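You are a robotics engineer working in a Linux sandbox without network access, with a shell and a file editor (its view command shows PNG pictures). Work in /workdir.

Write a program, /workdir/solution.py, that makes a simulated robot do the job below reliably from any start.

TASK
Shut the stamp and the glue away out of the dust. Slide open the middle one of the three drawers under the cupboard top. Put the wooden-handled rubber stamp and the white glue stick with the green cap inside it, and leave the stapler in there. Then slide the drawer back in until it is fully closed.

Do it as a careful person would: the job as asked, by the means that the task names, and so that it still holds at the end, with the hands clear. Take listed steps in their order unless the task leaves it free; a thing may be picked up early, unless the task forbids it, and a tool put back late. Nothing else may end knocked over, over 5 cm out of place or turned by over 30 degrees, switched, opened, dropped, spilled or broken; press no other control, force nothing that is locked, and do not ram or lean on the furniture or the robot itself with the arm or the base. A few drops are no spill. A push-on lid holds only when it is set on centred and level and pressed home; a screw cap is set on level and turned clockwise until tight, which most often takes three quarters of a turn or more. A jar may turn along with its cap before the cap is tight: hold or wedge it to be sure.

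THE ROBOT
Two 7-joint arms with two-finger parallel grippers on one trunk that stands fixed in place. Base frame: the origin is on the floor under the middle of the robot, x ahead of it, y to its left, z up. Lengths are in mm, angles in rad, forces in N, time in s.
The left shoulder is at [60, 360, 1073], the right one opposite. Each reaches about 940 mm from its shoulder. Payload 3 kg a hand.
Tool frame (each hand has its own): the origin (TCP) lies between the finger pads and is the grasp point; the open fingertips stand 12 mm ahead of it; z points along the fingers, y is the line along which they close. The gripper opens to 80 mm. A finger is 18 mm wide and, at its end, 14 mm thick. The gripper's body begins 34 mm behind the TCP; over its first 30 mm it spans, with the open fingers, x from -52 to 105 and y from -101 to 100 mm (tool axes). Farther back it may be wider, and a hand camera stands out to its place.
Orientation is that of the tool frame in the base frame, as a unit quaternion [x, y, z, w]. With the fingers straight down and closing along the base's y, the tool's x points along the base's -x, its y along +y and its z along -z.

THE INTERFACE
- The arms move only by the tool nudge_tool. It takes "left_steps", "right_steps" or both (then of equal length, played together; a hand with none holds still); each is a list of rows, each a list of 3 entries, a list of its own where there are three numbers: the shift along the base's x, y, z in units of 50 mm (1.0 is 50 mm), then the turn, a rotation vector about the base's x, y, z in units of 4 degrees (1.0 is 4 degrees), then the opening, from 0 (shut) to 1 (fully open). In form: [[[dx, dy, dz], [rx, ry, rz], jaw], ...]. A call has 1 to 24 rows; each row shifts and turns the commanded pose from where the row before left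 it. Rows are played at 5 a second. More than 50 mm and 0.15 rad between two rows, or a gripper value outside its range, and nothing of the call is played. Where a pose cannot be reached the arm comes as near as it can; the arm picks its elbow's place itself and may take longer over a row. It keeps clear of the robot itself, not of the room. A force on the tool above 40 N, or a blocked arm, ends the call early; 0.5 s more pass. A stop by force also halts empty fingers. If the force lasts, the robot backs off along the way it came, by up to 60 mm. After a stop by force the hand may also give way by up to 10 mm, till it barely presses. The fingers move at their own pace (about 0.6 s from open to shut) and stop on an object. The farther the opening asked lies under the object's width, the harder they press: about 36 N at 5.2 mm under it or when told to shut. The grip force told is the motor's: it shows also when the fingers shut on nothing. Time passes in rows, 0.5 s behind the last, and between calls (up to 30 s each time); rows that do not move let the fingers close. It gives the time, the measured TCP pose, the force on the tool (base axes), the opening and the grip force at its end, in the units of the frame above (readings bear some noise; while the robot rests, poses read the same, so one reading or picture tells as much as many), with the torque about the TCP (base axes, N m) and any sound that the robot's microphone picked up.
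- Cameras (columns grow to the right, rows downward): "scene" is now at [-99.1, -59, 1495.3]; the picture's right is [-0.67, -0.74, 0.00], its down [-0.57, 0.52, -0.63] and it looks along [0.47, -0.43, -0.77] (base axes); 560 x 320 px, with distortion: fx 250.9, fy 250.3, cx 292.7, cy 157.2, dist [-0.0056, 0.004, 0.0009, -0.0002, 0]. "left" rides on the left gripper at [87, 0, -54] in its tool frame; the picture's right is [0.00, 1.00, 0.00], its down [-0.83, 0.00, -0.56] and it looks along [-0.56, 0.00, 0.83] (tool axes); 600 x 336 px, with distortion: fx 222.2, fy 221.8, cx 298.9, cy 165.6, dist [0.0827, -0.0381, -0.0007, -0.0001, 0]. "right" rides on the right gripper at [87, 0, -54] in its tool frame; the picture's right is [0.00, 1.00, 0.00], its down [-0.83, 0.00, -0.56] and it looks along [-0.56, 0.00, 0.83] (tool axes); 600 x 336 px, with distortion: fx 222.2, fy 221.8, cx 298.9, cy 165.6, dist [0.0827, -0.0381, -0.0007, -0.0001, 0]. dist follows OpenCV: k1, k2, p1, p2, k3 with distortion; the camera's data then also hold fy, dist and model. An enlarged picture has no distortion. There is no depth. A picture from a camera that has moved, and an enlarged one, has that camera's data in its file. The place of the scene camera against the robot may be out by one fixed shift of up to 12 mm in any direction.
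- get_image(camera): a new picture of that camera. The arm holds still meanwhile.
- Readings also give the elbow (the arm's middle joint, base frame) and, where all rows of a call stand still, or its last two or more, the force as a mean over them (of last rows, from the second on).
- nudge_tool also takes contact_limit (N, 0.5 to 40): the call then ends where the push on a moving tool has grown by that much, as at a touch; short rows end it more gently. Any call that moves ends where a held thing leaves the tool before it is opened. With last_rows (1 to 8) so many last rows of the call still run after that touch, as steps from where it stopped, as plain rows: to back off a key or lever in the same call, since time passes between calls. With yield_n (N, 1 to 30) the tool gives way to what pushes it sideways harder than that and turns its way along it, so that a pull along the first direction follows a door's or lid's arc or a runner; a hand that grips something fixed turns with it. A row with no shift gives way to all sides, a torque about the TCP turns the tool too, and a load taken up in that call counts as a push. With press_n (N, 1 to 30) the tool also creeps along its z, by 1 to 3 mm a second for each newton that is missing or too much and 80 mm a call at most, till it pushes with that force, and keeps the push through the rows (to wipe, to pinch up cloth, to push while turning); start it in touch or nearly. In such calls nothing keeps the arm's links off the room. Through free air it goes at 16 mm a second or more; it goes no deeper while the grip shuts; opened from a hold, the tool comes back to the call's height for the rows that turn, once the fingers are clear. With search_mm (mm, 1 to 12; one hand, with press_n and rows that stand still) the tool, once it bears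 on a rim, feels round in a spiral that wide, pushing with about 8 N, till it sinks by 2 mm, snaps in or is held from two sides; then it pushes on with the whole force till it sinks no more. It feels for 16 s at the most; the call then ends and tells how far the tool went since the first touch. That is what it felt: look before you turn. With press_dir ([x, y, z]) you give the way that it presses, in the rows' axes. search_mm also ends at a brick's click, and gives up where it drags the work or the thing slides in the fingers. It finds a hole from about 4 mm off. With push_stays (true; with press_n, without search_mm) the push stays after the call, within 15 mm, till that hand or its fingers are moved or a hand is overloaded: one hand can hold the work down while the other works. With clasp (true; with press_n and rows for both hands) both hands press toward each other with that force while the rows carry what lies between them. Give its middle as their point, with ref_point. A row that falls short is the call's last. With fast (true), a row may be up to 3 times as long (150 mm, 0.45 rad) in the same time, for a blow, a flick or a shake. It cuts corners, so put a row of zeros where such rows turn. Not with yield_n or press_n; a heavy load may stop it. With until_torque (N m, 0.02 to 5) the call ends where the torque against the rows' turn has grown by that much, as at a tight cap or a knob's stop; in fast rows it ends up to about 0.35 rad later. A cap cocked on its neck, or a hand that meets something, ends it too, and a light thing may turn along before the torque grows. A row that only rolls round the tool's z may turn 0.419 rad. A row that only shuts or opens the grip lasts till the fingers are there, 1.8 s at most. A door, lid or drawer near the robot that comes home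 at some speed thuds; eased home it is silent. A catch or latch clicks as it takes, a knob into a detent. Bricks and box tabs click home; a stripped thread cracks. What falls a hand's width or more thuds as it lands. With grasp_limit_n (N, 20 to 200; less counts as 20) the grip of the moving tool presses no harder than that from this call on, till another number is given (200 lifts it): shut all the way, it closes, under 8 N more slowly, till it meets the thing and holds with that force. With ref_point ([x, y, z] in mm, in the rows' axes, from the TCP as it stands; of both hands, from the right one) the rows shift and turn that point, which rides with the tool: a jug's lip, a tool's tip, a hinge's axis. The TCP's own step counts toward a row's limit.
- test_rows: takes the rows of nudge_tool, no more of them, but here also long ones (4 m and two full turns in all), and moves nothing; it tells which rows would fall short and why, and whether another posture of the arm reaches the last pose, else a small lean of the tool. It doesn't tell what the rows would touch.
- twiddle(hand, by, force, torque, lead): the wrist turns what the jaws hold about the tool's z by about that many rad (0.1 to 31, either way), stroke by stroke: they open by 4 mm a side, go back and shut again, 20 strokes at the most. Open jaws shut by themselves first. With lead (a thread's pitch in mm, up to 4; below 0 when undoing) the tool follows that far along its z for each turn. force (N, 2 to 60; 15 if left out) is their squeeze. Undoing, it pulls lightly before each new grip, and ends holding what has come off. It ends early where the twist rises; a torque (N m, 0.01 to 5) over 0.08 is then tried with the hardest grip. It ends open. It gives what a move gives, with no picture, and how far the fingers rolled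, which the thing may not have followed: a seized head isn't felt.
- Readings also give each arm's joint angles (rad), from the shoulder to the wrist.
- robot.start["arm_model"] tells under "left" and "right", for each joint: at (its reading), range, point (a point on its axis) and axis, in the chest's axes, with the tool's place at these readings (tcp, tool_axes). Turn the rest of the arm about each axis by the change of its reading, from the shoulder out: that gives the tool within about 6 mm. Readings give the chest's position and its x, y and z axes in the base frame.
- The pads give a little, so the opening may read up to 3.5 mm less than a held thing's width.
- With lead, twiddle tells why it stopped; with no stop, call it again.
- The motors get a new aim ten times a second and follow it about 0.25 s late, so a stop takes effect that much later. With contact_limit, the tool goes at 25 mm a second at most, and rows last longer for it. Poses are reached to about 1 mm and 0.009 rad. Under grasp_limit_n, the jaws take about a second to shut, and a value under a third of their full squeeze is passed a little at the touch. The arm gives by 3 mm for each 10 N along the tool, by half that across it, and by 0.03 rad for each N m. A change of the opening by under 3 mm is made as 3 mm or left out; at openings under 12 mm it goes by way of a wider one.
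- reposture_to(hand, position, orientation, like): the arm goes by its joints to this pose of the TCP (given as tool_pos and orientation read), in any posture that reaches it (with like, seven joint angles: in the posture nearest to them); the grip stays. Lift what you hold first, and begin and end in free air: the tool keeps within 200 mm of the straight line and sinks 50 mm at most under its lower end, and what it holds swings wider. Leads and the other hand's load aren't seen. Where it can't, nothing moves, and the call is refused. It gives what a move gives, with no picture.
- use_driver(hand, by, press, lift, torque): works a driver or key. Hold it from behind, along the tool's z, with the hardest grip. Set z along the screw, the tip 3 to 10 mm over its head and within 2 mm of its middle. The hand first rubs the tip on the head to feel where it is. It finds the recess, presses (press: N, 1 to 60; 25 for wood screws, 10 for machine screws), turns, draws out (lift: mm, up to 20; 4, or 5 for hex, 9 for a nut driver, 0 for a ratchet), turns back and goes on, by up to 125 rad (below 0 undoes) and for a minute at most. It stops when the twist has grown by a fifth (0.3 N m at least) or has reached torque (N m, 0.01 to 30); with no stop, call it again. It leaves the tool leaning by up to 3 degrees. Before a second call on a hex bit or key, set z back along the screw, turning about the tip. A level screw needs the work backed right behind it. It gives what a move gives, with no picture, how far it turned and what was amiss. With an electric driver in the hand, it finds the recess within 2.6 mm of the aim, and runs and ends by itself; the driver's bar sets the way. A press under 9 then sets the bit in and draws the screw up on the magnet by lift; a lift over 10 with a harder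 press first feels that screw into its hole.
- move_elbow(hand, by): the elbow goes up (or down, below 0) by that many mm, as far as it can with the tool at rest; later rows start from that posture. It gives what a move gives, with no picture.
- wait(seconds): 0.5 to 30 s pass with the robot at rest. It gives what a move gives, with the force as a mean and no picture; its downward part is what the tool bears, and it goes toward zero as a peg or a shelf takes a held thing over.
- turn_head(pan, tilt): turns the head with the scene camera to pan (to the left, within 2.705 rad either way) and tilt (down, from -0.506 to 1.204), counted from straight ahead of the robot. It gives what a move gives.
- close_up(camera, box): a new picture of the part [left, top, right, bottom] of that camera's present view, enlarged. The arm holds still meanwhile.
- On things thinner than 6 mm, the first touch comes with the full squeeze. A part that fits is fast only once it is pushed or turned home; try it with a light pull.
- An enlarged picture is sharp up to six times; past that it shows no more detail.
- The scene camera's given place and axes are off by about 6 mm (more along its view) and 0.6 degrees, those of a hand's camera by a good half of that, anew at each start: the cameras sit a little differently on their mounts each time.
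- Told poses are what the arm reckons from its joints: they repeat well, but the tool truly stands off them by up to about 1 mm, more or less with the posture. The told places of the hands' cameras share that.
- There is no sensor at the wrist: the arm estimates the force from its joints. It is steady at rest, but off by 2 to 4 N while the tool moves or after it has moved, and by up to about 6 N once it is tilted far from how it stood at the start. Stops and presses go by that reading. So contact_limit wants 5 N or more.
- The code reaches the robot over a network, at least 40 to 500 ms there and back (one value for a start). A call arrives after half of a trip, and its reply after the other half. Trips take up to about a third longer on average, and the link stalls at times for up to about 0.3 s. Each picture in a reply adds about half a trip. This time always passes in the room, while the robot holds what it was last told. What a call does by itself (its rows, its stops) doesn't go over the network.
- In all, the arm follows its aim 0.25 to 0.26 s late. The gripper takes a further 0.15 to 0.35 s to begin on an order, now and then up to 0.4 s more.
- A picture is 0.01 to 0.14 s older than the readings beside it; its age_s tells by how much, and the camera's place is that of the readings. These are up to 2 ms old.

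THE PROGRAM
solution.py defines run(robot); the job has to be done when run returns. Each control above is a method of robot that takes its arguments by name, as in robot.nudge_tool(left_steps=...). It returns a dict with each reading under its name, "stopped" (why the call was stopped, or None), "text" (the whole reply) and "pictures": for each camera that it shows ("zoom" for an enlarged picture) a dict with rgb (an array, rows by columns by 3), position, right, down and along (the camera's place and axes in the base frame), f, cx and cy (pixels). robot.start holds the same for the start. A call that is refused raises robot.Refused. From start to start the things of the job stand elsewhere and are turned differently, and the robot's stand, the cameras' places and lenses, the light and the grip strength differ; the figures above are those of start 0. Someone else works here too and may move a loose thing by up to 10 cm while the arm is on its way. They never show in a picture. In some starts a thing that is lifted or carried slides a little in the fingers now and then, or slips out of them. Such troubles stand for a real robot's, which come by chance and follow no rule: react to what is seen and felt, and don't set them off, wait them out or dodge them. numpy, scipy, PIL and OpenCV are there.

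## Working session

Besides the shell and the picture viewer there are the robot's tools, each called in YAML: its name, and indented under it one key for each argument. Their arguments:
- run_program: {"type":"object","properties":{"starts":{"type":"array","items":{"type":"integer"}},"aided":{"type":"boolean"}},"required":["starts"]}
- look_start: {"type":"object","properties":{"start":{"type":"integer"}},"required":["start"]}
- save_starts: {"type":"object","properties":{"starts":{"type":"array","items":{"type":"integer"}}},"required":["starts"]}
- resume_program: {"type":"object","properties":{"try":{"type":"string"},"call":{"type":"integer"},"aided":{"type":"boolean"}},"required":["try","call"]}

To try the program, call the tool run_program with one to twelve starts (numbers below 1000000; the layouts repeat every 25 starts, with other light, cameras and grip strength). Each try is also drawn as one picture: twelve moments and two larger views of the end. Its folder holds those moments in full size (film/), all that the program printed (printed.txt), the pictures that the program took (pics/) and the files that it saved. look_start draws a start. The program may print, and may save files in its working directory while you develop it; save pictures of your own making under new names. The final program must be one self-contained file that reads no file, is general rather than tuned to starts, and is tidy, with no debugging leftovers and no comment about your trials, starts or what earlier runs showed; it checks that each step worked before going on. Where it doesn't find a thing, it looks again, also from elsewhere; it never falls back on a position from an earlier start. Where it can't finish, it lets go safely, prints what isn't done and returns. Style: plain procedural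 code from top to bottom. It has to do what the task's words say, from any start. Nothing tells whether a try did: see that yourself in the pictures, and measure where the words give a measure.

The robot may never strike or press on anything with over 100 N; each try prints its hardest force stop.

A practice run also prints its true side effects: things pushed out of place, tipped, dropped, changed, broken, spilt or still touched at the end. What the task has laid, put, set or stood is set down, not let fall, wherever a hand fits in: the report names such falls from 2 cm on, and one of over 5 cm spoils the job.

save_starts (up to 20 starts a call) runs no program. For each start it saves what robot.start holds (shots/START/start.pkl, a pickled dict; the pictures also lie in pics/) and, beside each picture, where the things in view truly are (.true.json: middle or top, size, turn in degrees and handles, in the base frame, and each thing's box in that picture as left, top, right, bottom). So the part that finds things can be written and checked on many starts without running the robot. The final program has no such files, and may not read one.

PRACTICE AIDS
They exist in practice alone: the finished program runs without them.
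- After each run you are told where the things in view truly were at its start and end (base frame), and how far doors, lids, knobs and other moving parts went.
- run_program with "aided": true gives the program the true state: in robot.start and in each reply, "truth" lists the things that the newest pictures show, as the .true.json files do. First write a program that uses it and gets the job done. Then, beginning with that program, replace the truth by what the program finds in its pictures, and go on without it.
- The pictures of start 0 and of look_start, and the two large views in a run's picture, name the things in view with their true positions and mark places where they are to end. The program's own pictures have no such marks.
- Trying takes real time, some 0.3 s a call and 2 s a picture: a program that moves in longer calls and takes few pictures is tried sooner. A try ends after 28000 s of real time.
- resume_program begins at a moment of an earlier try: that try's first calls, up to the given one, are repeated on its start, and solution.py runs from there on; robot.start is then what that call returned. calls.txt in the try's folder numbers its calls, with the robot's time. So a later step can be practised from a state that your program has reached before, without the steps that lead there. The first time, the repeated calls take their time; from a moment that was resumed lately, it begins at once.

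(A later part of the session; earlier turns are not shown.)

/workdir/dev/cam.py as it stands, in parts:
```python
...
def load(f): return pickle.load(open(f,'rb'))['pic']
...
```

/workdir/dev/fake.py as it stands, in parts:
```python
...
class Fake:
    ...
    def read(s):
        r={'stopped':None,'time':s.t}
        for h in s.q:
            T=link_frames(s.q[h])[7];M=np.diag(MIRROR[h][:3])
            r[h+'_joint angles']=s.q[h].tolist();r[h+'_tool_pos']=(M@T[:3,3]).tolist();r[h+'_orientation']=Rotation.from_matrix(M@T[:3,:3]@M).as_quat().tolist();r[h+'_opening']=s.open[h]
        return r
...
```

```bash
cd /workdir && cat dev/hooks.py; ls dev; ls runs | tail -12; cat runs/023_start56/log.txt | head -60; cat dev/smoke.py
```

```text
# ---------------------------------------------------------------- DEV HOOKS
import pickle, inspect
np.set_printoptions(precision=1, suppress=True, linewidth=220)
NAMES={'stamp':'rubber stamp','glue':'glue stick'}
COUNT=[0]; TRUE={}; LOGF=open('log.txt','w',buffering=1)
def L(job,*a): print(f"{job['state']['time']:.0f}",*a,file=LOGF)
def note(job,r,where):
    t=r.get('truth'); t=t['things'] if isinstance(t,dict) else t
    T={}
    for a in t or []: T.setdefault(a['name'],{}).update(a)
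    for n,a in T.items():
        if 'centre' not in a: continue
        if n in TRUE and 'drawer' not in n and not job['carrying'] and a['centre'][2]>790 and np.linalg.norm(np.subtract(a['centre'],TRUE[n]['centre']))>4 and not TRUE[n].get('held'):
            print('  MOVED',round(job['state']['time']),where,n,TRUE[n]['centre'],a['centre'],a.get('tilt'))
        TRUE[n]=dict(a,held=job['carrying'])
    if job['carrying']:
        for m in NAMES.values():
            if m in TRUE: TRUE[m]['held']=True
    return T
_take_reading=take_reading
def take_reading(job,reply):
    _take_reading(job,reply); who=[f.function for f in inspect.stack()[1:4]]; note(job,reply,who[-1])
    h='left' if 'slide_by_front' in [f.function for f in inspect.stack()] else 'right'
    L(job,'mv',who,reply[h+'_tool_pos'],'F',reply[h+'_ft_force'],'open',reply[h+'_opening'],'q',reply[h+'_joint angles'],reply['stopped'],[(TRUE[m]['centre'],TRUE[m]['tilt']) for m in NAMES.values() if m in TRUE])
    if reply['stopped'] and 'as much as was asked' not in str(reply['stopped']): print('  STOP',reply['time'],who,reply[h+'_tool_pos'],reply['stopped'])
    if 'heard' in reply['text']: print('  SOUND',reply['time'],who,[l for l in reply['text'].split('\n') if 'heard' in l])
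    return reply
def take_view(job):
    r=job["robot"].get_image(camera="right"); view = make_view(r["pictures"]["right"])
    view["pose"] = measured_pose(job, "right", job["pose"]["right"])
    view["eye"] += tool_axes(view["pose"]) @ job["camera_error"]
    who=[f.function for f in inspect.stack()[1:] if f.function not in ('look_from','<listcomp>')][0]; COUNT[0]+=1
    pickle.dump({'pic':r["pictures"]["right"],'truth':note(job,r,who),'pose':view['pose'],'err':job['camera_error'],'pulled':job['pulled'],'handle':job.get('handle'),'place':dict(job['place'])},open(f'{COUNT[0]:03d}_{who}.pkl','wb'))
    return view
def terr(n,p):
    a=TRUE.get(NAMES[n])
    if a is None: return ''
    c=p[:3]+turned(np.array([[0,0,{'glue':48.5,'stamp':39}[n]]]),p[None])[0,0]
    return f"err {c-a['centre']} {(p[3]-a['yaw']+90)%180-90:.0f} tilt {a['tilt']}"
JOB=[None]
_search=search
def search(views,name,x,y,*z):
    p,m=_search(views,name,x,y,*z); L(JOB[0],'search',inspect.stack()[1].function,name,p,' '.join(f'{v:.2f}' for v in m),terr(name,p)); return p,m
def wrap(name,after):
    f=globals()[name]
    def g(job,*a,**k):
        JOB[0]=job; r=f(job,*a,**k); after(job,r,*a); return r
    globals()[name]=g
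wrap('find_drawers',lambda job,r: L(job,'handle',job['handle'],'cam',job['camera_error'],job['pulled'],TRUE.get('middle cupboard drawer',{}).get('handles')))
wrap('measure_drawer',lambda job,r: L(job,'measure',r,job['handle'],round(job['pulled'],2)))
wrap('survey',lambda job,r,n: L(job,'clutter',len(job['views']),*[c[:7]-np.r_[job['handle'],0,0,0,0,0] for c in job['clutter']]))
wrap('look_in_drawer',lambda job,r,n: L(job,'stapler',job['stapler'][[0,1,6]]-[job['pulled'],0,0],TRUE.get('stapler',{}).get('centre')))
def _st(job,r,n):
    L(job,'still',n,r,terr(n,job['place'][n]))
    if not r: print('  VETO',round(job['state']['time']),n,terr(n,job['place'][n]))
wrap('still_there',_st)
def _pl(job,w,n): L(job,'plan',n,None if w is None else (w[0][0].round().tolist(),w[0][-1].round().tolist(),len(w[0]),w[1]))
wrap('plan_move',_pl)
def _pk(job,r,n,g,o):
    L(job,'pick',n,r,job['state']['right_opening']);print(n[0].upper() if r else 'nopick '+n,end=' ')
wrap('pick_up',_pk)
def _sd(job,r,g):
    d=job['pose']['right'][2]-g[2];L(job,'down',r,round(d,1));print(('in' if g[2]<790 else 'rest')+f'{d:+.0f}'+('' if r else ' FAILED'),end='; ')
wrap('set_down',_sd)
wrap('shut_drawer',lambda job,r: print('shut',r,round(job['pulled'],1),'t',round(job['state']['time'])))
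def _tr(job,r,h,g):
    if not r: L(job,'NOWAY',h,job['pose'][h],g)
wrap('travel',_tr)
a.png
aid_run.py
aid_see.py
b.png
c1.py
c2.py
cam.py
cs.py
e1.py
e2.py
e3.py
e4.py
e5.py
ev.py
ev2.py
ev3.py
exp_grip.py
exp_move.py
fake.py
fp.py
hooks.py
kin.py
lay.py
lib0.py
m0.png
m1.png
mont.py
moved.py
mp.py
od.py
ov.py
p1.py
p10.py
p11.py
p12.py
p13.py
p14.py
p2.py
p3.py
p4.py
p5.py
p6.py
p7.py
p8.py
p9.py
pl.py
pull.py
slips.py
smoke.py
src_016
src_019
src_021
src_023
src_aided
t1.py
t2.py
t3.py
v0.py
v1.py
v10.py
v11.py
v12.py
v2.py
v3.py
v4.py
v5.py
v6.py
v7.py
v8.py
v9.py
022_start59
022_start63
023_start50
023_start51
023_start53
023_start56
023_start57
023_start58
023_start59
023_start60
023_start61
023_start64
3 mv ['drive', 'go', 'run'] [413.3, -254.0, 1085.5] F [0.3, 0.3, 0.8] open 79.9 q [0.188, -0.572, 0.094, 2.587, 0.056, 1.127, 0.243] None [([731.0, -192.0, 839.0], 0), ([630.0, 36.0, 848.0], 0)]
4 mv ['drive', 'go', 'run'] [439.3, -220.2, 1060.3] F [0.2, 1.6, 0.6] open 79.9 q [0.202, -0.428, 0.143, 2.536, 0.066, 1.031, 0.298] None [([731.0, -192.0, 839.0], 0), ([630.0, 36.0, 848.0], 0)]
5 mv ['settle_at_home', 'run', '<module>'] [439.6, -220.0, 1060.1] F [0.6, 1.4, 0.3] open 79.9 q [0.241, -0.426, 0.106, 2.538, 0.051, 1.028, 0.311] None [([731.0, -192.0, 839.0], 0), ([630.0, 36.0, 848.0], 0)]
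6 mv ['drive', 'go', 'find_drawers'] [439.6, -220.2, 1060.0] F [0.4, 1.0, 0.2] open 79.9 q [0.241, -0.426, 0.106, 2.538, 0.051, 1.028, 0.311] None [([731.0, -192.0, 839.0], 0), ([630.0, 36.0, 848.0], 0)]
9 mv ['drive', 'go', 'travel'] [491.7, -143.5, 899.4] F [0.0, 0.6, 0.6] open 79.9 q [0.276, 0.195, 0.159, 2.267, 0.096, 0.927, 0.367] None [([731.0, -192.0, 839.0], 0), ([630.0, 36.0, 848.0], 0)]
9 measure True [ 530.  -145.8] 0.42
9 handle [ 530.  -145.8] cam [-3.2  0.3  7.7] 0.41773229475745666 [[529.0, -145.0, 705.0]]
12 mv ['drive', 'go', 'travel'] [440.1, -220.0, 1059.3] F [0.8, 0.7, -0.3] open 79.9 q [0.232, -0.424, 0.115, 2.538, 0.054, 1.028, 0.307] None [([731.0, -192.0, 839.0], 0), ([630.0, 36.0, 848.0], 0)]
13 mv ['settle_at_home', 'go_home', 'open_drawer'] [440.1, -219.7, 1060.1] F [1.1, 1.1, 0.8] open 79.9 q [0.232, -0.424, 0.115, 2.534, 0.054, 1.031, 0.309] None [([731.0, -192.0, 839.0], 0), ([630.0, 36.0, 848.0], 0)]
14 mv ['settle_at_home', 'go_home', 'slide_by_handle'] [440.1, -219.7, 1060.0] F [1.0, 1.1, 0.8] open 79.9 q [0.232, -0.424, 0.115, 2.534, 0.054, 1.031, 0.309] None [([731.0, -192.0, 839.0], 0), ([630.0, 36.0, 848.0], 0)]
19 mv ['drive', 'go', 'slide_by_handle'] [506.2, -9.2, 843.7] F [-0.1, -1.0, 0.7] open 30.0 q [0.785, 0.52, 0.112, 2.075, -1.265, 1.079, 0.504] None [([731.0, -192.0, 839.0], 0), ([630.0, 36.0, 848.0], 0)]
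21 mv ['drive', 'go', 'slide_by_handle'] [505.6, -131.4, 714.6] F [2.0, 1.3, 2.6] open 30.0 q [0.848, 0.794, -0.059, 2.185, -1.702, 1.127, 1.175] None [([731.0, -192.0, 839.0], 0), ([630.0, 36.0, 848.0], 0)]
23 mv ['drive', 'slide_by_handle', 'open_drawer'] [529.5, -146.3, 703.3] F [1.5, 0.3, 0.3] open 30.0 q [0.815, 0.836, -0.089, 2.14, -1.747, 1.096, 1.178] None [([731.0, -192.0, 839.0], 0), ([630.0, 36.0, 848.0], 0)]
25 mv ['set_fingers', 'slide_by_handle', 'open_drawer'] [530.5, -146.4, 704.6] F [2.1, 0.3, 3.9] open 10.0 q [0.815, 0.834, -0.091, 2.142, -1.749, 1.098, 1.176] None [([731.0, -192.0, 839.0], 0), ([630.0, 36.0, 848.0], 0)]
31 mv ['drive', 'slide', 'slide_by_handle'] [392.0, -146.3, 704.7] F [5.5, -1.0, 4.7] open 10.0 q [0.948, 0.757, 0.04, 2.388, -1.604, 1.229, 1.346] None [([731.0, -192.0, 839.0], 0), ([630.0, 36.0, 848.0], 0)]
33 mv ['set_fingers', 'slide_by_handle', 'open_drawer'] [392.0, -146.3, 704.7] F [1.4, -0.8, 1.6] open 30.0 q [0.948, 0.757, 0.038, 2.388, -1.602, 1.229, 1.344] None [([731.0, -192.0, 839.0], 0), ([630.0, 36.0, 848.0], 0)]
35 mv ['drive', 'go', 'slide_by_handle'] [366.4, -131.2, 714.9] F [0.2, -0.1, 0.5] open 30.0 q [0.979, 0.728, 0.086, 2.405, -1.525, 1.257, 1.333] None [([731.0, -192.0, 839.0], 0), ([630.0, 36.0, 848.0], 0)]
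40 mv ['drive', 'go', 'slide_by_handle'] [476.3, -126.4, 1032.7] F [-0.3, 0.5, 0.5] open 30.0 q [0.358, -0.04, 0.166, 2.18, -0.035, 1.227, -0.148] None [([731.0, -192.0, 839.0], 0), ([630.0, 36.0, 848.0], 0)]
42 mv ['drive', 'go', 'slide_by_handle'] [441.2, -220.1, 1060.0] F [0.3, 0.3, 0.0] open 30.0 q [0.232, -0.424, 0.11, 2.536, 0.059, 1.025, 0.305] None [([731.0, -192.0, 839.0], 0), ([630.0, 36.0, 848.0], 0)]
43 mv ['settle_at_home', 'go_home', 'slide_by_front'] [339.9, 399.6, 1149.6] F [2.2, 0.2, -1.0] open 79.9 q [-0.433, -0.927, 0.211, 2.621, 0.171, 1.44, -0.326] None [([731.0, -192.0, 839.0], 0), ([630.0, 36.0, 848.0], 0)]
46 mv ['drive', 'go', 'travel'] [340.0, 399.5, 1149.6] F [0.6, 0.7, -0.7] open 79.9 q [-0.433, -0.927, 0.211, 2.621, 0.171, 1.44, -0.326] None [([731.0, -192.0, 839.0], 0), ([630.0, 36.0, 848.0], 0)]
48 mv ['drive', 'go', 'travel'] [419.8, 139.3, 1059.7] F [0.6, 1.7, -0.9] open 79.9 q [-0.34, -0.541, 0.822, 2.464, 0.435, 1.11, 0.202] None [([731.0, -192.0, 839.0], 0), ([630.0, 36.0, 848.0], 0)]
"""Kinematic smoke test with stubbed perception. usage: smoke.py [lie=glue] [move=1] starts..."""
import sys,os
exec(open('/workdir/dev/fake.py').read())
for f in ('10_model','20_motion','30_see','35_look','40_plan'): exec(open(f'/workdir/src/{f}.py').read())
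opt=dict(a.split('=') for a in sys.argv[1:] if '=' in a);rng=np.random.default_rng(int(opt.get('seed',0)))
W={}
class F2(Fake):
    Refused=ZeroDivisionError
    def __init__(s,n):
        d=pickle.load(open(f'/workdir/shots/{n}/start.pkl','rb'));Fake.__init__(s,d);T=truth_of(n);s.start=s.read();s.held=None;s.log=[]
        h=W['h']=np.array(T['middle cupboard drawer']['handles'][0][:2]);c=T.get('parcel scale',{'centre':np.r_[h+[170,230]]})['centre']
        W['clutter']=[box((h[0]+79,h[0]+150),(h[1]-103,h[1]+53),(800,874)),box((c[0]-114,c[0]+114),(c[1]-89,c[1]+89),(800,822)),box((h[0]+330,h[0]+412),(h[1]+215,h[1]+332),(800,822))]
        W['place']={k:np.r_[T[m]['centre'][:2],800,T[m]['yaw'],0] for k,m in (('stamp','rubber stamp'),('glue','glue stick'))}
        for k in THINGS:
            if opt.get('lie')==k or opt.get('move')==k:
                for _ in range(200):
                    p=W['place'][k].copy();p[3]=rng.uniform(0,360);a=rng.uniform(0,6.3)
                    if 'lie' in opt: p[2]+=WIDTH[k]/2;p[4]=90
                    else: p[:2]+=rng.uniform(40,100)*np.array([np.cos(a),np.sin(a)])
                    b=thing_balls(k,p);job={'handle':h,'place':W['place']}
                    if gaps(b[None,:,:3],b[:,3],W['clutter']+surroundings(job)+thing_solids(job,k))[0]>8 and 50<b[:,0].min()-h[0] and b[:,0].max()-h[0]<430: W['place'][k]=p;break
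                s.log.append(f"{(W['place'][k]-np.r_[h,0,0,0]).round()[[0,1,3]]}")
    def nudge_tool(s,**k):
        r=Fake.nudge_tool(s,**k);R=Rotation.from_quat(r['right_orientation']);p=np.array(r['right_tool_pos'])
        if 'right_steps' in k:
            shut=k['right_steps'][-1][2]==0
            if shut and s.held is None:
                for n,pl in W['place'].items():
                    Q=Rotation.from_euler('ZX',pl[3:],degrees=True)
                    if np.linalg.norm(thing_balls(n,pl)[:,:3]-p,axis=1).min()<16:
                        foot=pl[:3]
                        if pl[4] and (n=='glue' or np.linalg.norm(grip_point(n,pl)-p)>12):
                            y=R.apply([0,1,0]);sk=(np.degrees(np.arctan2(-y[0],y[1]))-pl[3]-90*(n=='glue')+90)%180-90;Z=Rotation.from_euler('Z',sk,degrees=True);foot=p+Z.apply(foot-p);Q=Z*Q
                        s.held=(n,R.inv().apply(foot-p),R.inv()*Q)
            if s.held:
                n,d,Q=s.held
                if shut: s.open['right']=WIDTH[n]
                else:
                    M=(R*Q).as_matrix();lean=np.degrees(np.arccos(np.clip(M[2,2],-1,1)));foot=p+R.apply(d);z=800 if foot[2]>780 else 649
                    W['place'][n]=np.r_[foot[:2],z+(lean>45)*WIDTH[n]/2,np.degrees(np.arctan2(M[1,0],M[0,0])),90*(lean>45)];s.held=None
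                    s.log.append(f"{n[0]}>{'in' if z<700 else 'top'}/{lean:.0f}")
        return s.read()
def take_view(job): return {}
def spot_drawers(v): return W['h'].copy()
def camera_error(v): return np.zeros(3)
def fit_handle(v,g): return np.array(g)
def still_there(job,n): return True
def set_down(job,g): return drive(job,"right",[g],0)
def search(views,n,x,y,z,*more): return W['place'][n].copy(),np.ones(len(views))*(abs(W['place'][n][2]-z)<30)
def unexplained(v,l,cells,z,s): return np.zeros(cells.shape[:2],bool)
def boxes_round(c,f,z,a): return W['clutter'][:] if a==1500 else [] if a==5000 else [np.r_[c[0,0,0]+120,W['h'][1],679,70,19,30,0,0]]
_travel=travel
def travel(job,h,g):
    r=_travel(job,h,g)
    if not r: job['robot'].log.append(f"NOWAY{(job['pose'][h]-np.r_[job['handle'],0,0,0,0]).round()}" if g[2]==1060 else "x")
    return r
for n in [int(a) for a in sys.argv[1:] if '=' not in a]:
    t=time.time();rb=F2(n);run(rb);print(n,*rb.log,f'sim {rb.t:.0f} cpu {time.time()-t:.0f}')
```

```bash
cd /workdir && cat dev/fake.py; tail -5 runs/023_start56/log.txt; tail -5 runs/023_start56/calls.txt; grep -h "slide_by_front" runs/023_start5{0,1,3}/log.txt | head -12 | cut -c1-220; grep -h -B1 -A0 "'drive', 'go', 'slide_by_front'" runs/02*/log.txt | grep "'travel'" | cut -c1-200 | awk '{print $2,$6,$7,$8,$15,$16,$17,$18,$19,$20,$21,$22,$23}' | head -50
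```

```text
import time,json,glob,pickle
for f in ('10_model','20_motion','40_plan'): exec(open(f'/workdir/src/{f}.py').read())
np.set_printoptions(precision=1,suppress=True,linewidth=220)
def LOG(*a): pass
class Fake:
    def __init__(s,d):
        s.q={h:np.array(d[h+'_joint angles']) for h in ('left','right')};s.open={'left':80,'right':80};s.t=0
    def read(s):
        r={'stopped':None,'time':s.t}
        for h in s.q:
            T=link_frames(s.q[h])[7];M=np.diag(MIRROR[h][:3])
            r[h+'_joint angles']=s.q[h].tolist();r[h+'_tool_pos']=(M@T[:3,3]).tolist();r[h+'_orientation']=Rotation.from_matrix(M@T[:3,:3]@M).as_quat().tolist();r[h+'_opening']=s.open[h]
        return r
    def nudge_tool(s,left_steps=None,right_steps=None,**k):
        h='left' if left_steps else 'right';rows=left_steps or right_steps
        r=s.read();p=np.array(r[h+'_tool_pos']);R=Rotation.from_quat(r[h+'_orientation'])
        for d,w,j in rows:
            assert np.linalg.norm(d)<=1 and np.linalg.norm(w)*4<8.59
            p=p+np.array(d)*50;R=Rotation.from_rotvec(np.array(w)*4,degrees=True)*R
            a=Rotation.from_matrix(R.as_matrix()@FINGERS_DOWN).as_euler('ZXY',degrees=True)*[1,1,-1]
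            s.q[h]=follow(h,s.q[h][None],[np.r_[p,a][None]])[0][0,0]
            s.open[h]=j*80 if j else (10 if h=='right' else 18);s.t+=.2
        return s.read()
    def reposture_to(s,hand,position,orientation,like):
        s.drift=max(getattr(s,'drift',0),np.abs(s.q[hand]-like).max())
        s.q[hand]=follow(hand,np.array([like]),[np.r_[position,0,0,0][None]]*2)[0][0,-1];return s.read()
def truth_of(s):
    T={}
    for f in glob.glob(f'/workdir/shots/{s}/pics/*.true.json'):
        for t in json.load(open(f))['things']:
            if 'centre' in t: T[t['name']]=t
    return T
def mkjob(s):
    d=pickle.load(open(f'/workdir/shots/{s}/start.pkl','rb'));T=truth_of(s);rb=Fake(d)
    h=np.array(T['middle cupboard drawer']['handles'][0][:2])
    job={'robot':rb,'state':rb.read(),'pose':{},'handle':h,'pulled':0,'stapler':box((h[0]+110,h[0]+260),(h[1]-19,h[1]+19),(649,708)),
      'clutter':[box((h[0]+82,h[0]+140),(h[1]-100,h[1]+50),(800,872))],
      'place':{n:np.r_[T[m]['centre'][:2],800,T[m]['yaw']] for n,m in (('stamp','rubber stamp'),('glue','glue stick'))}}
    for hd in ('left','right'): job['pose'][hd]=measured_pose(job,hd,np.zeros(6))
    return job
40 mv ['drive', 'go', 'slide_by_handle'] [476.3, -126.4, 1032.7] F [-0.3, 0.5, 0.5] open 30.0 q [0.358, -0.04, 0.166, 2.18, -0.035, 1.227, -0.148] None [([731.0, -192.0, 839.0], 0), ([630.0, 36.0, 848.0], 0)]
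42 mv ['drive', 'go', 'slide_by_handle'] [441.2, -220.1, 1060.0] F [0.3, 0.3, 0.0] open 30.0 q [0.232, -0.424, 0.11, 2.536, 0.059, 1.025, 0.305] None [([731.0, -192.0, 839.0], 0), ([630.0, 36.0, 848.0], 0)]
43 mv ['settle_at_home', 'go_home', 'slide_by_front'] [339.9, 399.6, 1149.6] F [2.2, 0.2, -1.0] open 79.9 q [-0.433, -0.927, 0.211, 2.621, 0.171, 1.44, -0.326] None [([731.0, -192.0, 839.0], 0), ([630.0, 36.0, 848.0], 0)]
46 mv ['drive', 'go', 'travel'] [340.0, 399.5, 1149.6] F [0.6, 0.7, -0.7] open 79.9 q [-0.433, -0.927, 0.211, 2.621, 0.171, 1.44, -0.326] None [([731.0, -192.0, 839.0], 0), ([630.0, 36.0, 848.0], 0)]
48 mv ['drive', 'go', 'travel'] [419.8, 139.3, 1059.7] F [0.6, 1.7, -0.9] open 79.9 q [-0.34, -0.541, 0.822, 2.464, 0.435, 1.11, 0.202] None [([731.0, -192.0, 839.0], 0), ([630.0, 36.0, 848.0], 0)]
19 40.1 s nudge_tool
20 42.2 s nudge_tool
21 43.1 s reposture_to
22 45.8 s nudge_tool
23 48.5 s nudge_tool
46 mv ['settle_at_home', 'go_home', 'slide_by_front'] [340.7, 399.2, 1150.3] F [0.4, -0.8, 1.8] open 80.2 q [0.401, -0.984, -0.38, 2.611, -0.316, 1.485, 0.211] None [([881.0, -250.0, 839.0], 0), ([771.0, -355.0, 848.0], 
57 mv ['drive', 'go', 'slide_by_front'] [429.2, -294.6, 801.7] F [1.8, -0.6, 0.7] open 50.2 q [0.963, 0.993, 0.136, 1.239, -0.148, 0.918, -0.443] None [([881.0, -250.0, 839.0], 0), ([771.0, -355.0, 848.0], 0)]
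60 mv ['drive', 'slide_by_front', 'open_drawer'] [428.8, -295.4, 765.9] F [1.3, 0.4, 2.2] open 50.2 q [0.967, 1.068, 0.133, 1.201, -0.154, 0.883, -0.44] None [([881.0, -250.0, 839.0], 0), ([771.0, -355.0, 848.0], 0)]
62 mv ['set_fingers', 'slide_by_front', 'open_drawer'] [429.3, -295.5, 766.0] F [3.4, -0.5, 2.0] open 17.9 q [0.967, 1.068, 0.133, 1.201, -0.154, 0.883, -0.442] None [([881.0, -250.0, 839.0], 0), ([771.0, -355.0, 848.0],
68 mv ['drive', 'slide', 'slide_by_front'] [292.8, -295.2, 766.0] F [6.6, -0.6, 0.6] open 17.9 q [1.121, 0.881, 0.126, 1.56, -0.15, 0.707, -0.257] None [([881.0, -250.0, 839.0], 0), ([771.0, -355.0, 848.0], 0)]
70 mv ['set_fingers', 'slide_by_front', 'open_drawer'] [291.7, -295.0, 766.1] F [2.4, -0.3, 0.7] open 50.2 q [1.122, 0.88, 0.126, 1.564, -0.15, 0.705, -0.255] None [([881.0, -250.0, 839.0], 0), ([771.0, -355.0, 848.0], 0
74 mv ['drive', 'go', 'slide_by_front'] [421.0, 140.6, 1060.8] F [0.5, -0.7, 0.2] open 50.2 q [0.717, -0.372, -0.162, 2.487, -0.068, 1.021, 0.602] None [([881.0, -250.0, 839.0], 0), ([771.0, -355.0, 848.0], 0)]
77 mv ['drive', 'go', 'slide_by_front'] [341.0, 399.8, 1149.8] F [2.0, -1.7, 2.4] open 80.2 q [0.431, -0.998, -0.403, 2.611, -0.335, 1.491, 0.229] None [([881.0, -250.0, 839.0], 0), ([771.0, -355.0, 848.0], 0)]
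237 mv ['settle_at_home', 'go_home', 'slide_by_front'] [340.6, 399.7, 1150.1] F [0.5, -0.7, 1.0] open 80.2 q [0.422, -0.993, -0.394, 2.611, -0.33, 1.491, 0.225] None [([426.0, -237.0, 688.0], 0), ([429.0, -353.0, 697.0],
247 mv ['drive', 'go', 'slide_by_front'] [291.5, -295.6, 801.3] F [0.9, -0.2, 1.1] open 50.2 q [1.1, 0.812, 0.154, 1.587, -0.161, 0.752, -0.246] None [([426.0, -237.0, 688.0], 0), ([429.0, -353.0, 697.0], 0)]
249 mv ['drive', 'slide_by_front', 'shut_drawer'] [291.6, -294.8, 765.7] F [2.3, -0.7, 3.2] open 50.2 q [1.105, 0.881, 0.147, 1.564, -0.171, 0.705, -0.241] None [([426.0, -237.0, 688.0], 0), ([429.0, -353.0, 697.0], 0)]
251 mv ['set_fingers', 'slide_by_front', 'shut_drawer'] [291.8, -294.9, 765.9] F [3.1, -0.9, 3.0] open 17.9 q [1.105, 0.881, 0.147, 1.564, -0.173, 0.705, -0.241] None [([425.0, -237.0, 688.0], 0), ([428.0, -353.0, 697.0]
mv [418.6, 139.8, 1059.9] q [0.431, -0.37, 0.115, 2.487, 0.045, 1.028, 0.513] None
mv [420.0, 139.5, 1060.5] q [0.435, -0.367, 0.112, 2.485, 0.044, 1.025, 0.517] None
mv [420.4, 139.6, 1060.7] q [0.586, -0.365, -0.035, 2.484, -0.016, 1.026, 0.562] None
mv [420.7, 139.4, 1059.9] q [0.6, -0.361, -0.049, 2.482, -0.023, 1.025, 0.567] None
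mv [420.4, 141.2, 1060.0] q [0.288, -0.38, 0.244, 2.489, 0.105, 1.025, 0.461] None
mv [419.8, 140.5, 1060.1] q [0.271, -0.379, 0.265, 2.484, 0.108, 1.03, 0.461] None
mv [418.9, 139.5, 1059.6] q [0.41, -0.37, 0.134, 2.489, 0.056, 1.025, 0.506] None
mv [419.6, 140.0, 1060.3] q [0.405, -0.368, 0.136, 2.484, 0.059, 1.03, 0.504] None
mv [420.6, 139.6, 1059.7] q [0.529, -0.363, 0.021, 2.484, 0.005, 1.023, 0.545] None
mv [420.5, 139.7, 1059.7] q [0.548, -0.361, 0.002, 2.484, -0.002, 1.025, 0.552] None
mv [419.6, 140.5, 1061.0] q [0.391, -0.375, 0.148, 2.489, 0.065, 1.025, 0.496] None
mv [418.7, 139.6, 1059.8] q [0.393, -0.374, 0.152, 2.489, 0.058, 1.025, 0.504] None
mv [419.6, 140.2, 1061.0] q [0.29, -0.379, 0.246, 2.484, 0.103, 1.031, 0.466] None
mv [419.7, 140.6, 1060.8] q [0.281, -0.379, 0.253, 2.485, 0.106, 1.031, 0.464] None
mv [418.6, 139.8, 1059.9] q [0.431, -0.37, 0.115, 2.487, 0.045, 1.028, 0.513] None
mv [419.6, 140.3, 1060.9] q [0.433, -0.37, 0.11, 2.485, 0.049, 1.026, 0.511] None
mv [420.4, 141.1, 1061.0] q [0.408, -0.374, 0.129, 2.489, 0.056, 1.025, 0.499] None
mv [418.4, 140.1, 1059.8] q [0.412, -0.372, 0.133, 2.491, 0.056, 1.025, 0.508] None
mv [419.3, 139.1, 1060.8] q [0.4, -0.372, 0.145, 2.485, 0.059, 1.026, 0.504] None
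mv [419.3, 139.8, 1060.1] q [0.4, -0.37, 0.143, 2.485, 0.058, 1.028, 0.506] None
mv [419.0, 141.0, 1059.6] q [0.56, -0.368, -0.01, 2.491, -0.007, 1.023, 0.553] None
mv [417.7, 140.4, 1059.7] q [0.585, -0.372, -0.031, 2.492, -0.016, 1.025, 0.565] None
mv [419.7, 140.2, 1060.7] q [0.389, -0.37, 0.152, 2.485, 0.061, 1.028, 0.497] None
mv [419.5, 140.0, 1060.0] q [0.396, -0.37, 0.147, 2.487, 0.058, 1.025, 0.503] None
mv [419.9, 140.3, 1060.9] q [0.559, -0.365, -0.009, 2.484, -0.005, 1.028, 0.553] None
mv [419.3, 140.0, 1060.6] q [0.578, -0.368, -0.026, 2.487, -0.014, 1.023, 0.562] None
mv [420.0, 139.8, 1060.1] q [0.412, -0.367, 0.131, 2.484, 0.052, 1.026, 0.508] None
mv [419.7, 139.8, 1060.3] q [0.403, -0.37, 0.14, 2.485, 0.054, 1.025, 0.508] None
mv [419.2, 140.4, 1061.0] q [0.407, -0.374, 0.136, 2.487, 0.056, 1.026, 0.506] None
mv [419.3, 139.9, 1060.5] q [0.403, -0.37, 0.138, 2.487, 0.059, 1.026, 0.506] None
mv [419.7, 139.0, 1059.9] q [0.4, -0.368, 0.145, 2.484, 0.059, 1.026, 0.504] None
mv [420.3, 139.0, 1059.7] q [0.405, -0.365, 0.14, 2.482, 0.056, 1.025, 0.504] None
mv [420.7, 140.9, 1060.1] q [0.218, -0.386, 0.311, 2.487, 0.136, 1.028, 0.436] None
mv [419.4, 139.9, 1060.3] q [0.204, -0.387, 0.328, 2.485, 0.134, 1.033, 0.442] None
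mv [419.8, 139.8, 1060.4] q [0.389, -0.368, 0.152, 2.484, 0.061, 1.026, 0.499] None
mv [419.7, 140.5, 1060.2] q [0.4, -0.37, 0.143, 2.485, 0.058, 1.028, 0.503] None
mv [419.7, 140.4, 1060.0] q [0.527, -0.367, 0.021, 2.487, 0.007, 1.023, 0.543] None
mv [419.8, 140.1, 1060.1] q [0.541, -0.367, 0.007, 2.487, 0.002, 1.023, 0.548] None
mv [420.3, 140.3, 1060.8] q [0.663, -0.372, -0.11, 2.489, -0.047, 1.023, 0.585] None
mv [420.7, 139.3, 1060.1] q [0.691, -0.367, -0.133, 2.485, -0.059, 1.023, 0.597] None
mv [419.4, 141.8, 1061.2] q [0.712, -0.379, -0.157, 2.491, -0.068, 1.026, 0.6] None
mv [419.6, 140.1, 1059.8] q [0.723, -0.37, -0.164, 2.485, -0.07, 1.026, 0.607] None
mv [419.3, 139.7, 1060.4] q [0.656, -0.37, -0.099, 2.487, -0.044, 1.026, 0.586] None
mv [418.7, 139.0, 1060.7] q [0.66, -0.368, -0.103, 2.485, -0.042, 1.028, 0.588] None
mv [420.1, 139.5, 1060.4] q [0.216, -0.384, 0.316, 2.484, 0.133, 1.031, 0.443] None
mv [419.8, 139.4, 1060.1] q [0.204, -0.386, 0.33, 2.484, 0.138, 1.031, 0.44] None
mv [418.7, 138.6, 1060.4] q [0.387, -0.372, 0.159, 2.487, 0.065, 1.026, 0.501] None
mv [418.0, 138.8, 1059.9] q [0.394, -0.374, 0.154, 2.491, 0.059, 1.023, 0.503] None
mv [418.8, 139.9, 1060.8] q [0.391, -0.372, 0.152, 2.485, 0.063, 1.028, 0.499] None
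mv [420.0, 140.0, 1060.5] q [0.396, -0.37, 0.145, 2.485, 0.059, 1.025, 0.501] None
```

```bash
cd /workdir && ls shots | sort -n | tr '\n' ' '; cat > dev/q0.py <<'E'
exec(open('/workdir/dev/fake.py').read())
np.set_printoptions(precision=2,suppress=True,linewidth=220)
import os
for s in sorted(map(int,os.listdir('/workdir/shots'))):
    d=pickle.load(open(f'/workdir/shots/{s}/start.pkl','rb'))
    print(s,np.array(d['left_tool_pos']).round(),np.array(d['left_joint angles']),np.array(d['right_tool_pos']).round(),np.array(d['right_joint angles']))
E
python3 dev/q0.py; head -3 runs/023_start56/calls.txt; grep -c . runs/023_start56/printed.txt; ls runs/023_start56
```

```text
0 1 2 3 4 5 6 7 8 9 10 11 12 13 14 15 16 17 18 19 0 [ 482.  -60. 1032.] [ 0.71  0.18  0.08  1.95 -0.02  1.02  0.79] [ 388. -507. 1023.] [-0.46 -0.53  0.04  2.72  0.02  0.95 -0.44]
1 [ 406.  -59. 1078.] [ 0.82 -0.02  0.06  2.07  0.    1.09  0.88] [ 380. -561. 1101.] [-0.52 -0.55 -0.04  2.53 -0.02  1.16 -0.54]
2 [ 650.  104. 1080.] [ 0.33  0.28  0.09  1.67 -0.03  1.19  0.43] [ 437. -326. 1072.] [ 0.   -0.53  0.08  2.59  0.05  1.08  0.05]
3 [ 482.  -56. 1004.] [ 0.71  0.2   0.07  1.99 -0.02  0.96  0.79] [ 476. -477. 1112.] [-0.26 -0.38 -0.02  2.36 -0.01  1.16 -0.27]
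4 [ 409.   38. 1109.] [ 0.57 -0.25  0.16  2.24  0.04  1.15  0.71] [ 397. -278. 1102.] [ 0.13 -0.66  0.1   2.61  0.06  1.2   0.18]
5 [ 607.   -0. 1031.] [ 0.49  0.36  0.11  1.69 -0.04  1.1   0.61] [ 472. -411. 1034.] [-0.14 -0.35  0.02  2.55  0.01  0.95 -0.13]
6 [ 599.  139. 1053.] [ 0.31  0.12  0.08  1.97 -0.01  1.06  0.4 ] [ 489. -370. 1096.] [-0.03 -0.38  0.    2.4   0.    1.12 -0.02]
7 [ 632.  124. 1023.] [ 0.31  0.26  0.09  1.86 -0.02  1.03  0.41] [ 488. -290. 1035.] [ 0.08 -0.3   0.08  2.49  0.03  0.95  0.14]
8 [ 407.   57. 1058.] [ 0.55 -0.25  0.16  2.38  0.05  1.    0.68] [ 414. -359. 1086.] [ 0.02 -0.62 -0.01  2.62 -0.01  1.14  0.01]
9 [ 479.   71. 1039.] [ 0.47 -0.08  0.13  2.25  0.02  0.97  0.59] [ 558. -361. 1099.] [-0.01 -0.17  0.01  2.19  0.    1.12 -0.  ]
10 [ 587.  -32. 1062.] [ 0.52  0.34  0.14  1.63 -0.05  1.17  0.67] [ 395. -450. 1058.] [-0.25 -0.62 -0.01  2.69 -0.01  1.07 -0.26]
11 [ 480.   64. 1034.] [ 0.5  -0.06  0.11  2.24  0.01  0.96  0.61] [ 430. -405. 1111.] [-0.11 -0.57 -0.01  2.52 -0.01  1.19 -0.11]
12 [ 482.  -57. 1022.] [ 0.72  0.18  0.06  1.97 -0.01  0.99  0.79] [ 315. -408. 1094.] [ 0.01 -1.01 -0.16  2.81 -0.14  1.34 -0.04]
13 [ 522.  -38. 1052.] [ 0.63  0.2   0.09  1.86 -0.02  1.08  0.73] [ 462. -509. 1011.] [-0.37 -0.28  0.01  2.54  0.01  0.88 -0.36]
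14 [ 409.  -34. 1055.] [ 0.72 -0.04  0.12  2.17  0.01  1.02  0.84] [ 375. -539. 1054.] [-0.56 -0.56  0.04  2.67  0.02  1.04 -0.54]
15 [ 583.    5. 1048.] [ 0.49  0.27  0.11  1.77 -0.04  1.1   0.62] [ 439. -320. 1062.] [ 0.02 -0.51  0.08  2.6   0.04  1.05  0.07]
16 [ 548.  110. 1074.] [ 0.37 -0.    0.1   2.06  0.    1.08  0.47] [ 440. -349. 1100.] [ 0.03 -0.55  0.    2.53  0.    1.16  0.03]
17 [ 562.   -4. 1065.] [ 0.54  0.22  0.1   1.79 -0.02  1.13  0.64] [ 471. -401. 1026.] [-0.11 -0.35  0.01  2.57  0.01  0.93 -0.1 ]
18 [ 584.    7. 1039.] [ 0.49  0.28  0.11  1.78 -0.04  1.08  0.62] [ 552. -387. 1065.] [-0.07 -0.15  0.01  2.26  0.    1.03 -0.06]
19 [ 573.   40. 1039.] [ 0.47  0.2   0.09  1.9  -0.02  1.04  0.57] [ 488. -414. 1066.] [-0.15 -0.34  0.02  2.45  0.01  1.03 -0.13]
1 2.9 s nudge_tool
2 4.0 s nudge_tool
3 4.9 s reposture_to
4
001_find_drawers.pkl
002_find_drawers.pkl
003_measure_drawer.pkl
calls.txt
film
film.png
log.txt
pics
printed.txt
solution.py
```

```bash
cd /workdir && for s in 51 64; do echo == $s; grep -v ' mv ' runs/023_start$s/log.txt | cut -c1-200 | grep -n -B3 -A1 "still.*False"; done
```

```text
== 51
10-122 still stamp True err [0.6 0.5 0. ] 0 tilt 0
11-126 search still_there stamp [ 728.8 -386.7  800.   195.     0. ] 0.66 err [ 1.8 -0.7  0. ] -1 tilt 0
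12-126 search still_there glue [ 880.6 -226.5  812.   160.    90. ] 0.67 err [ 49.2 120.1 -36. ] -49 tilt 0
13:126 still stamp False err [0.6 0.5 0. ] 0 tilt 0
14-129 pick stamp False 75.9
--
21-163 still stamp True err [0.6 0.5 0. ] 0 tilt 0
22-168 search still_there stamp [ 728.4 -386.7  800.   194.     0. ] 0.70 err [ 1.4 -0.7  0. ] -2 tilt 0
23-168 search still_there glue [ 862.8 -266.1  812.   158.    90. ] 0.65 err [ 33.   79.8 -36. ] -51 tilt 0
24:168 still stamp False err [0.6 0.5 0. ] 0 tilt 0
25-173 pick stamp True 26.9
== 64
10-108 still stamp True err [ 0.8 -0.6  0. ] 1 tilt 0
11-112 search still_there stamp [ 813.2 -310.8  800.    -6.     0. ] 0.66 err [1.2 0.2 0. ] 5 tilt 0
12-112 search still_there glue [ 818.2 -543.6  812.    90.    90. ] 0.67 err [   2.7 -126.6  -36. ] 1 tilt 0
13:112 still stamp False err [ 0.8 -0.6  0. ] 1 tilt 0
14-114 pick stamp False 75.7
--
21-145 still stamp True err [ 0.4 -1.   0. ] -1 tilt 0
22-149 search still_there stamp [ 812.4 -309.6  800.   146.     0. ] 0.57 err [0.4 1.4 0. ] -23 tilt 0
23-149 search still_there glue [ 818.6 -547.2  812.    90.    90. ] 0.68 err [   3.1 -130.2  -36. ] 1 tilt 0
24:149 still stamp False err [ 0.4 -1.   0. ] -1 tilt 0
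25-154 pick stamp True 27.0
```

```bash
cd /workdir && ls runs/023_start51/*still* runs/023_start64/*still*; cat dev/mp.py; cat dev/ev3.py; cat dev/ev2.py; cat dev/lib0.py | head -30
```

```text
runs/023_start51/010_still_there.pkl
runs/023_start51/011_still_there.pkl
runs/023_start51/016_still_there.pkl
runs/023_start51/017_still_there.pkl
runs/023_start51/024_still_there.pkl
runs/023_start51/025_still_there.pkl
runs/023_start64/010_still_there.pkl
runs/023_start64/011_still_there.pkl
runs/023_start64/016_still_there.pkl
runs/023_start64/017_still_there.pkl
runs/023_start64/024_still_there.pkl
runs/023_start64/025_still_there.pkl
import sys,cv2,numpy as np,pickle
out=sys.argv[1]; cols=int(sys.argv[2]); sc=float(sys.argv[3]); ims=[]
for f in sys.argv[4:]:
    im = pickle.load(open(f,'rb'))['pic']['rgb'][:,:,::-1] if f.endswith('.pkl') else cv2.imread(f)
    im=cv2.resize(im,None,fx=sc,fy=sc,interpolation=cv2.INTER_CUBIC)
    cv2.putText(im,f.split('/')[-1],(5,15),0,0.5,(0,255,255),1); ims.append(im)
H=max(i.shape[0] for i in ims)+4; W=max(i.shape[1] for i in ims)+4
ims=[cv2.copyMakeBorder(i,0,H-i.shape[0],0,W-i.shape[1],0) for i in ims]
while len(ims)%cols: ims.append(np.zeros_like(ims[0]))
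cv2.imwrite(out,np.vstack([np.hstack(ims[i:i+cols]) for i in range(0,len(ims),cols)]))
# every stored survey in which a thing lies
exec(open('/workdir/dev/ev.py').read())
for r in sorted(glob.glob('/workdir/runs/01[5-7]*')+glob.glob('/workdir/runs/0[2-9]*')):
    for ds in groups(r,'survey'):
        for k in THINGS:
            a=true_place(ds,k)
            if a and a['tilt']>20 and a['centre'][2]>790:
                t=time.time();p,m=search([view_of(d) for d in ds[:4]],k,*top_spans(ds[0]),TOP_Z);print(r.split('/')[-1],k,a['tilt'],p[4],f'err {err(k,p,a):.1f}',*[f'{v:.2f}' for v in m],f'{time.time()-t:.1f}s',flush=True)
exec(open('/workdir/dev/ev.py').read())
a,b=map(int,sys.argv[1].split('/'))
for r in (all_runs()+['/workdir/runs/017_start44'])[a::b]:
  out=[r.split('/')[-1]]
  G=groups(r,'survey')
  for ds in G[:1]+[g for g in G[1:] if len(g)>4][:1]:
    V=[view_of(d) for d in ds];job=ds[0];h=job['handle'];job['place']={}
    for k in THINGS:
        t=true_place(ds,k)
        if t and t['tilt']<5 and t['centre'][2]>800: job['place'][k]=np.r_[t['centre'][:2],800,t['yaw'],0]
    cells,known=cells_over(*top_spans(job)),surroundings(job)+thing_solids(job)
    low=unexplained(V,'plain',cells,TOP_Z+8,known)
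    foot=(np.abs(cells-h-[111,-25])<[26,72]).all(2);far=~(np.abs(cells-h-[111,-25])<[50,95]).all(2)
    pts=lambda z:np.concatenate([cells,np.full(cells.shape[:2]+(1,),z)],2)
    d35=unexplained(V,'dull',cells,TOP_Z+35,known)&low
    R=np.array([sample(v,'dull',pts(835)) for v in V]);F=np.array([sample(v,'free',pts(835)) for v in V]);mean=R.sum(0)/np.maximum(F.sum(0),.5)
    R2=np.array([sample(v,'dull',pts(812)) for v in V]);F=np.array([sample(v,'free',pts(812)) for v in V]);mean2=R2.sum(0)/np.maximum(F.sum(0),.5)
    out.append(f"| {len(V)} low {low[foot].mean():.2f} min35 {d35[foot].mean():.2f},{d35[far].sum()} mean35 {(low&(mean>0))[foot].mean():.2f},{(low&(mean>0))[far].sum()} mean12 {(low&(mean2>0))[foot].mean():.2f},{(low&(mean2>0))[far].sum()}")
  print(*out,flush=True)
import numpy as np, pickle, cv2
from scipy.spatial.transform import Rotation as Rot
S = {}
def upd(r):
    S['r'] = r
    return r
def pose(hand):
    r = S['r']
    return np.array(r[hand+'_tool_pos'], float), Rot.from_quat(r[hand+'_orientation']).as_matrix()
DOWN = np.diag([-1.0, 1.0, -1.0])
def rz(d): return Rot.from_euler('z', d, degrees=True).as_matrix()
def ry(d): return Rot.from_euler('y', d, degrees=True).as_matrix()
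def rx(d): return Rot.from_euler('x', d, degrees=True).as_matrix()
def rows_to(p0, R0, p1, R1, jaw, step=40, turn=0.13):
    d = np.asarray(p1, float)-p0
    w = Rot.from_matrix(R1@R0.T).as_rotvec()
    n = max(1, int(np.ceil(max(np.linalg.norm(d)/step, np.linalg.norm(w)/turn))))
    return [[(d/n/50).tolist(), (np.degrees(w)/n/4).tolist(), jaw] for _ in range(n)]
def move(robot, hand, p, R=None, jaw=1.0, step=40, turn=0.13, **kw):
    p0, R0 = pose(hand)
    if R is None: R = R0
    rows = rows_to(p0, R0, p, R, jaw, step, turn)
    for i in range(0, len(rows), 24):
        r = upd(robot.nudge_tool(**{hand+'_steps': rows[i:i+24]}, **kw))
        if r['stopped']: break
    p1, R1 = pose(hand)
    print('move', hand, np.round(p,1), '->', p1, 'ang', round(np.degrees(Rot.from_matrix(R1@R.T).magnitude()),2), r['stopped'], 'F', r[hand+'_ft_force'], 'open', r[hand+'_opening'], 'q', r[hand+'_joint angles'], 't', r['time'])
    return r
def snap(robot, cam, name, box=None):
    r = robot.get_image(camera=cam) if box is None else robot.close_up(camera=cam, box=box)
```

```bash
cd /workdir && python3 dev/mp.py dev/m0.png 2 1.2 runs/023_start51/010_still_there.pkl runs/023_start51/011_still_there.pkl runs/023_start64/010_still_there.pkl runs/023_start64/011_still_there.pkl; cat dev/ev.py
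```

```text
# offline perception check on stored runs: ev.py mode part/of
exec(open('/workdir/dev/pl.py').read())
NAMES={'stamp':'rubber stamp','glue':'glue stick'}
def view_of(d):
    v=make_view(d['pic']);v['pose']=d['pose'];v['eye']+=tool_axes(d['pose'])@d['err'];return v
def groups(r,kind):
    G=[]
    for f in sorted(glob.glob(r+f'/*_{kind}.pkl')):
        i=int(f.split('/')[-1][:3])
        if G and G[-1][-1][0]==i-1: G[-1].append((i,f))
        else: G.append([(i,f)])
    return [[pickle.load(open(f,'rb')) for _,f in g] for g in G]
def true_place(ds,k):
    for d in ds[::-1]:
        a=d['truth'].get(NAMES[k])
        if a and 'centre' in a: return a
def err(k,p,a): return np.linalg.norm((p[:3]+turned(np.array([[0,0,{'glue':48.5,'stamp':39}[k]]]),p[None])[0,0]-a['centre'])[:2])
def all_runs():
    seen={}
    for r in sorted(glob.glob('/workdir/runs/01[5-7]*')+glob.glob('/workdir/runs/0[2-9]*')):
        if glob.glob(r+'/*_survey.pkl'): seen[int(r.split('start')[1])]=r
    return [seen[n] for n in sorted(seen)]
if __name__=='__main__' and sys.argv[0].endswith('ev.py'):
  a,b=map(int,sys.argv[1].split('/'))
  for r in (sys.argv[2:] or all_runs())[a::b]:
    out=[r.split('/')[-1]];ds=groups(r,'survey')[0];V=[view_of(d) for d in ds]
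    for k in THINGS:
        p,m=search(V[:4],k,*top_spans(ds[0]),TOP_Z);out.append(f"{k[0]} {err(k,p,true_place(ds,k)):.1f} "+'/'.join(f'{v*100:.0f}' for v in sorted(m)[::-1]))
    ds=groups(r,'look_in_drawer')[-1];V=[view_of(d) for d in ds];h=ds[0]['handle']
    x=h[0]+np.array([INSIDE_X+5-ds[0]['pulled'],TOP_X[0]+10]);y=h[1]+np.array([-1,1])*(INSIDE_HALF-5)
    for k in THINGS:
        a=true_place(ds,k);p,m=search(V,k,x,y,FLOOR_Z)
        out.append(f"|in {k[0]} {err(k,p,a) if a and a['centre'][2]<750 else np.nan:.1f} "+'/'.join(f'{v*100:.0f}' for v in m))
    print(*out,flush=True)
```

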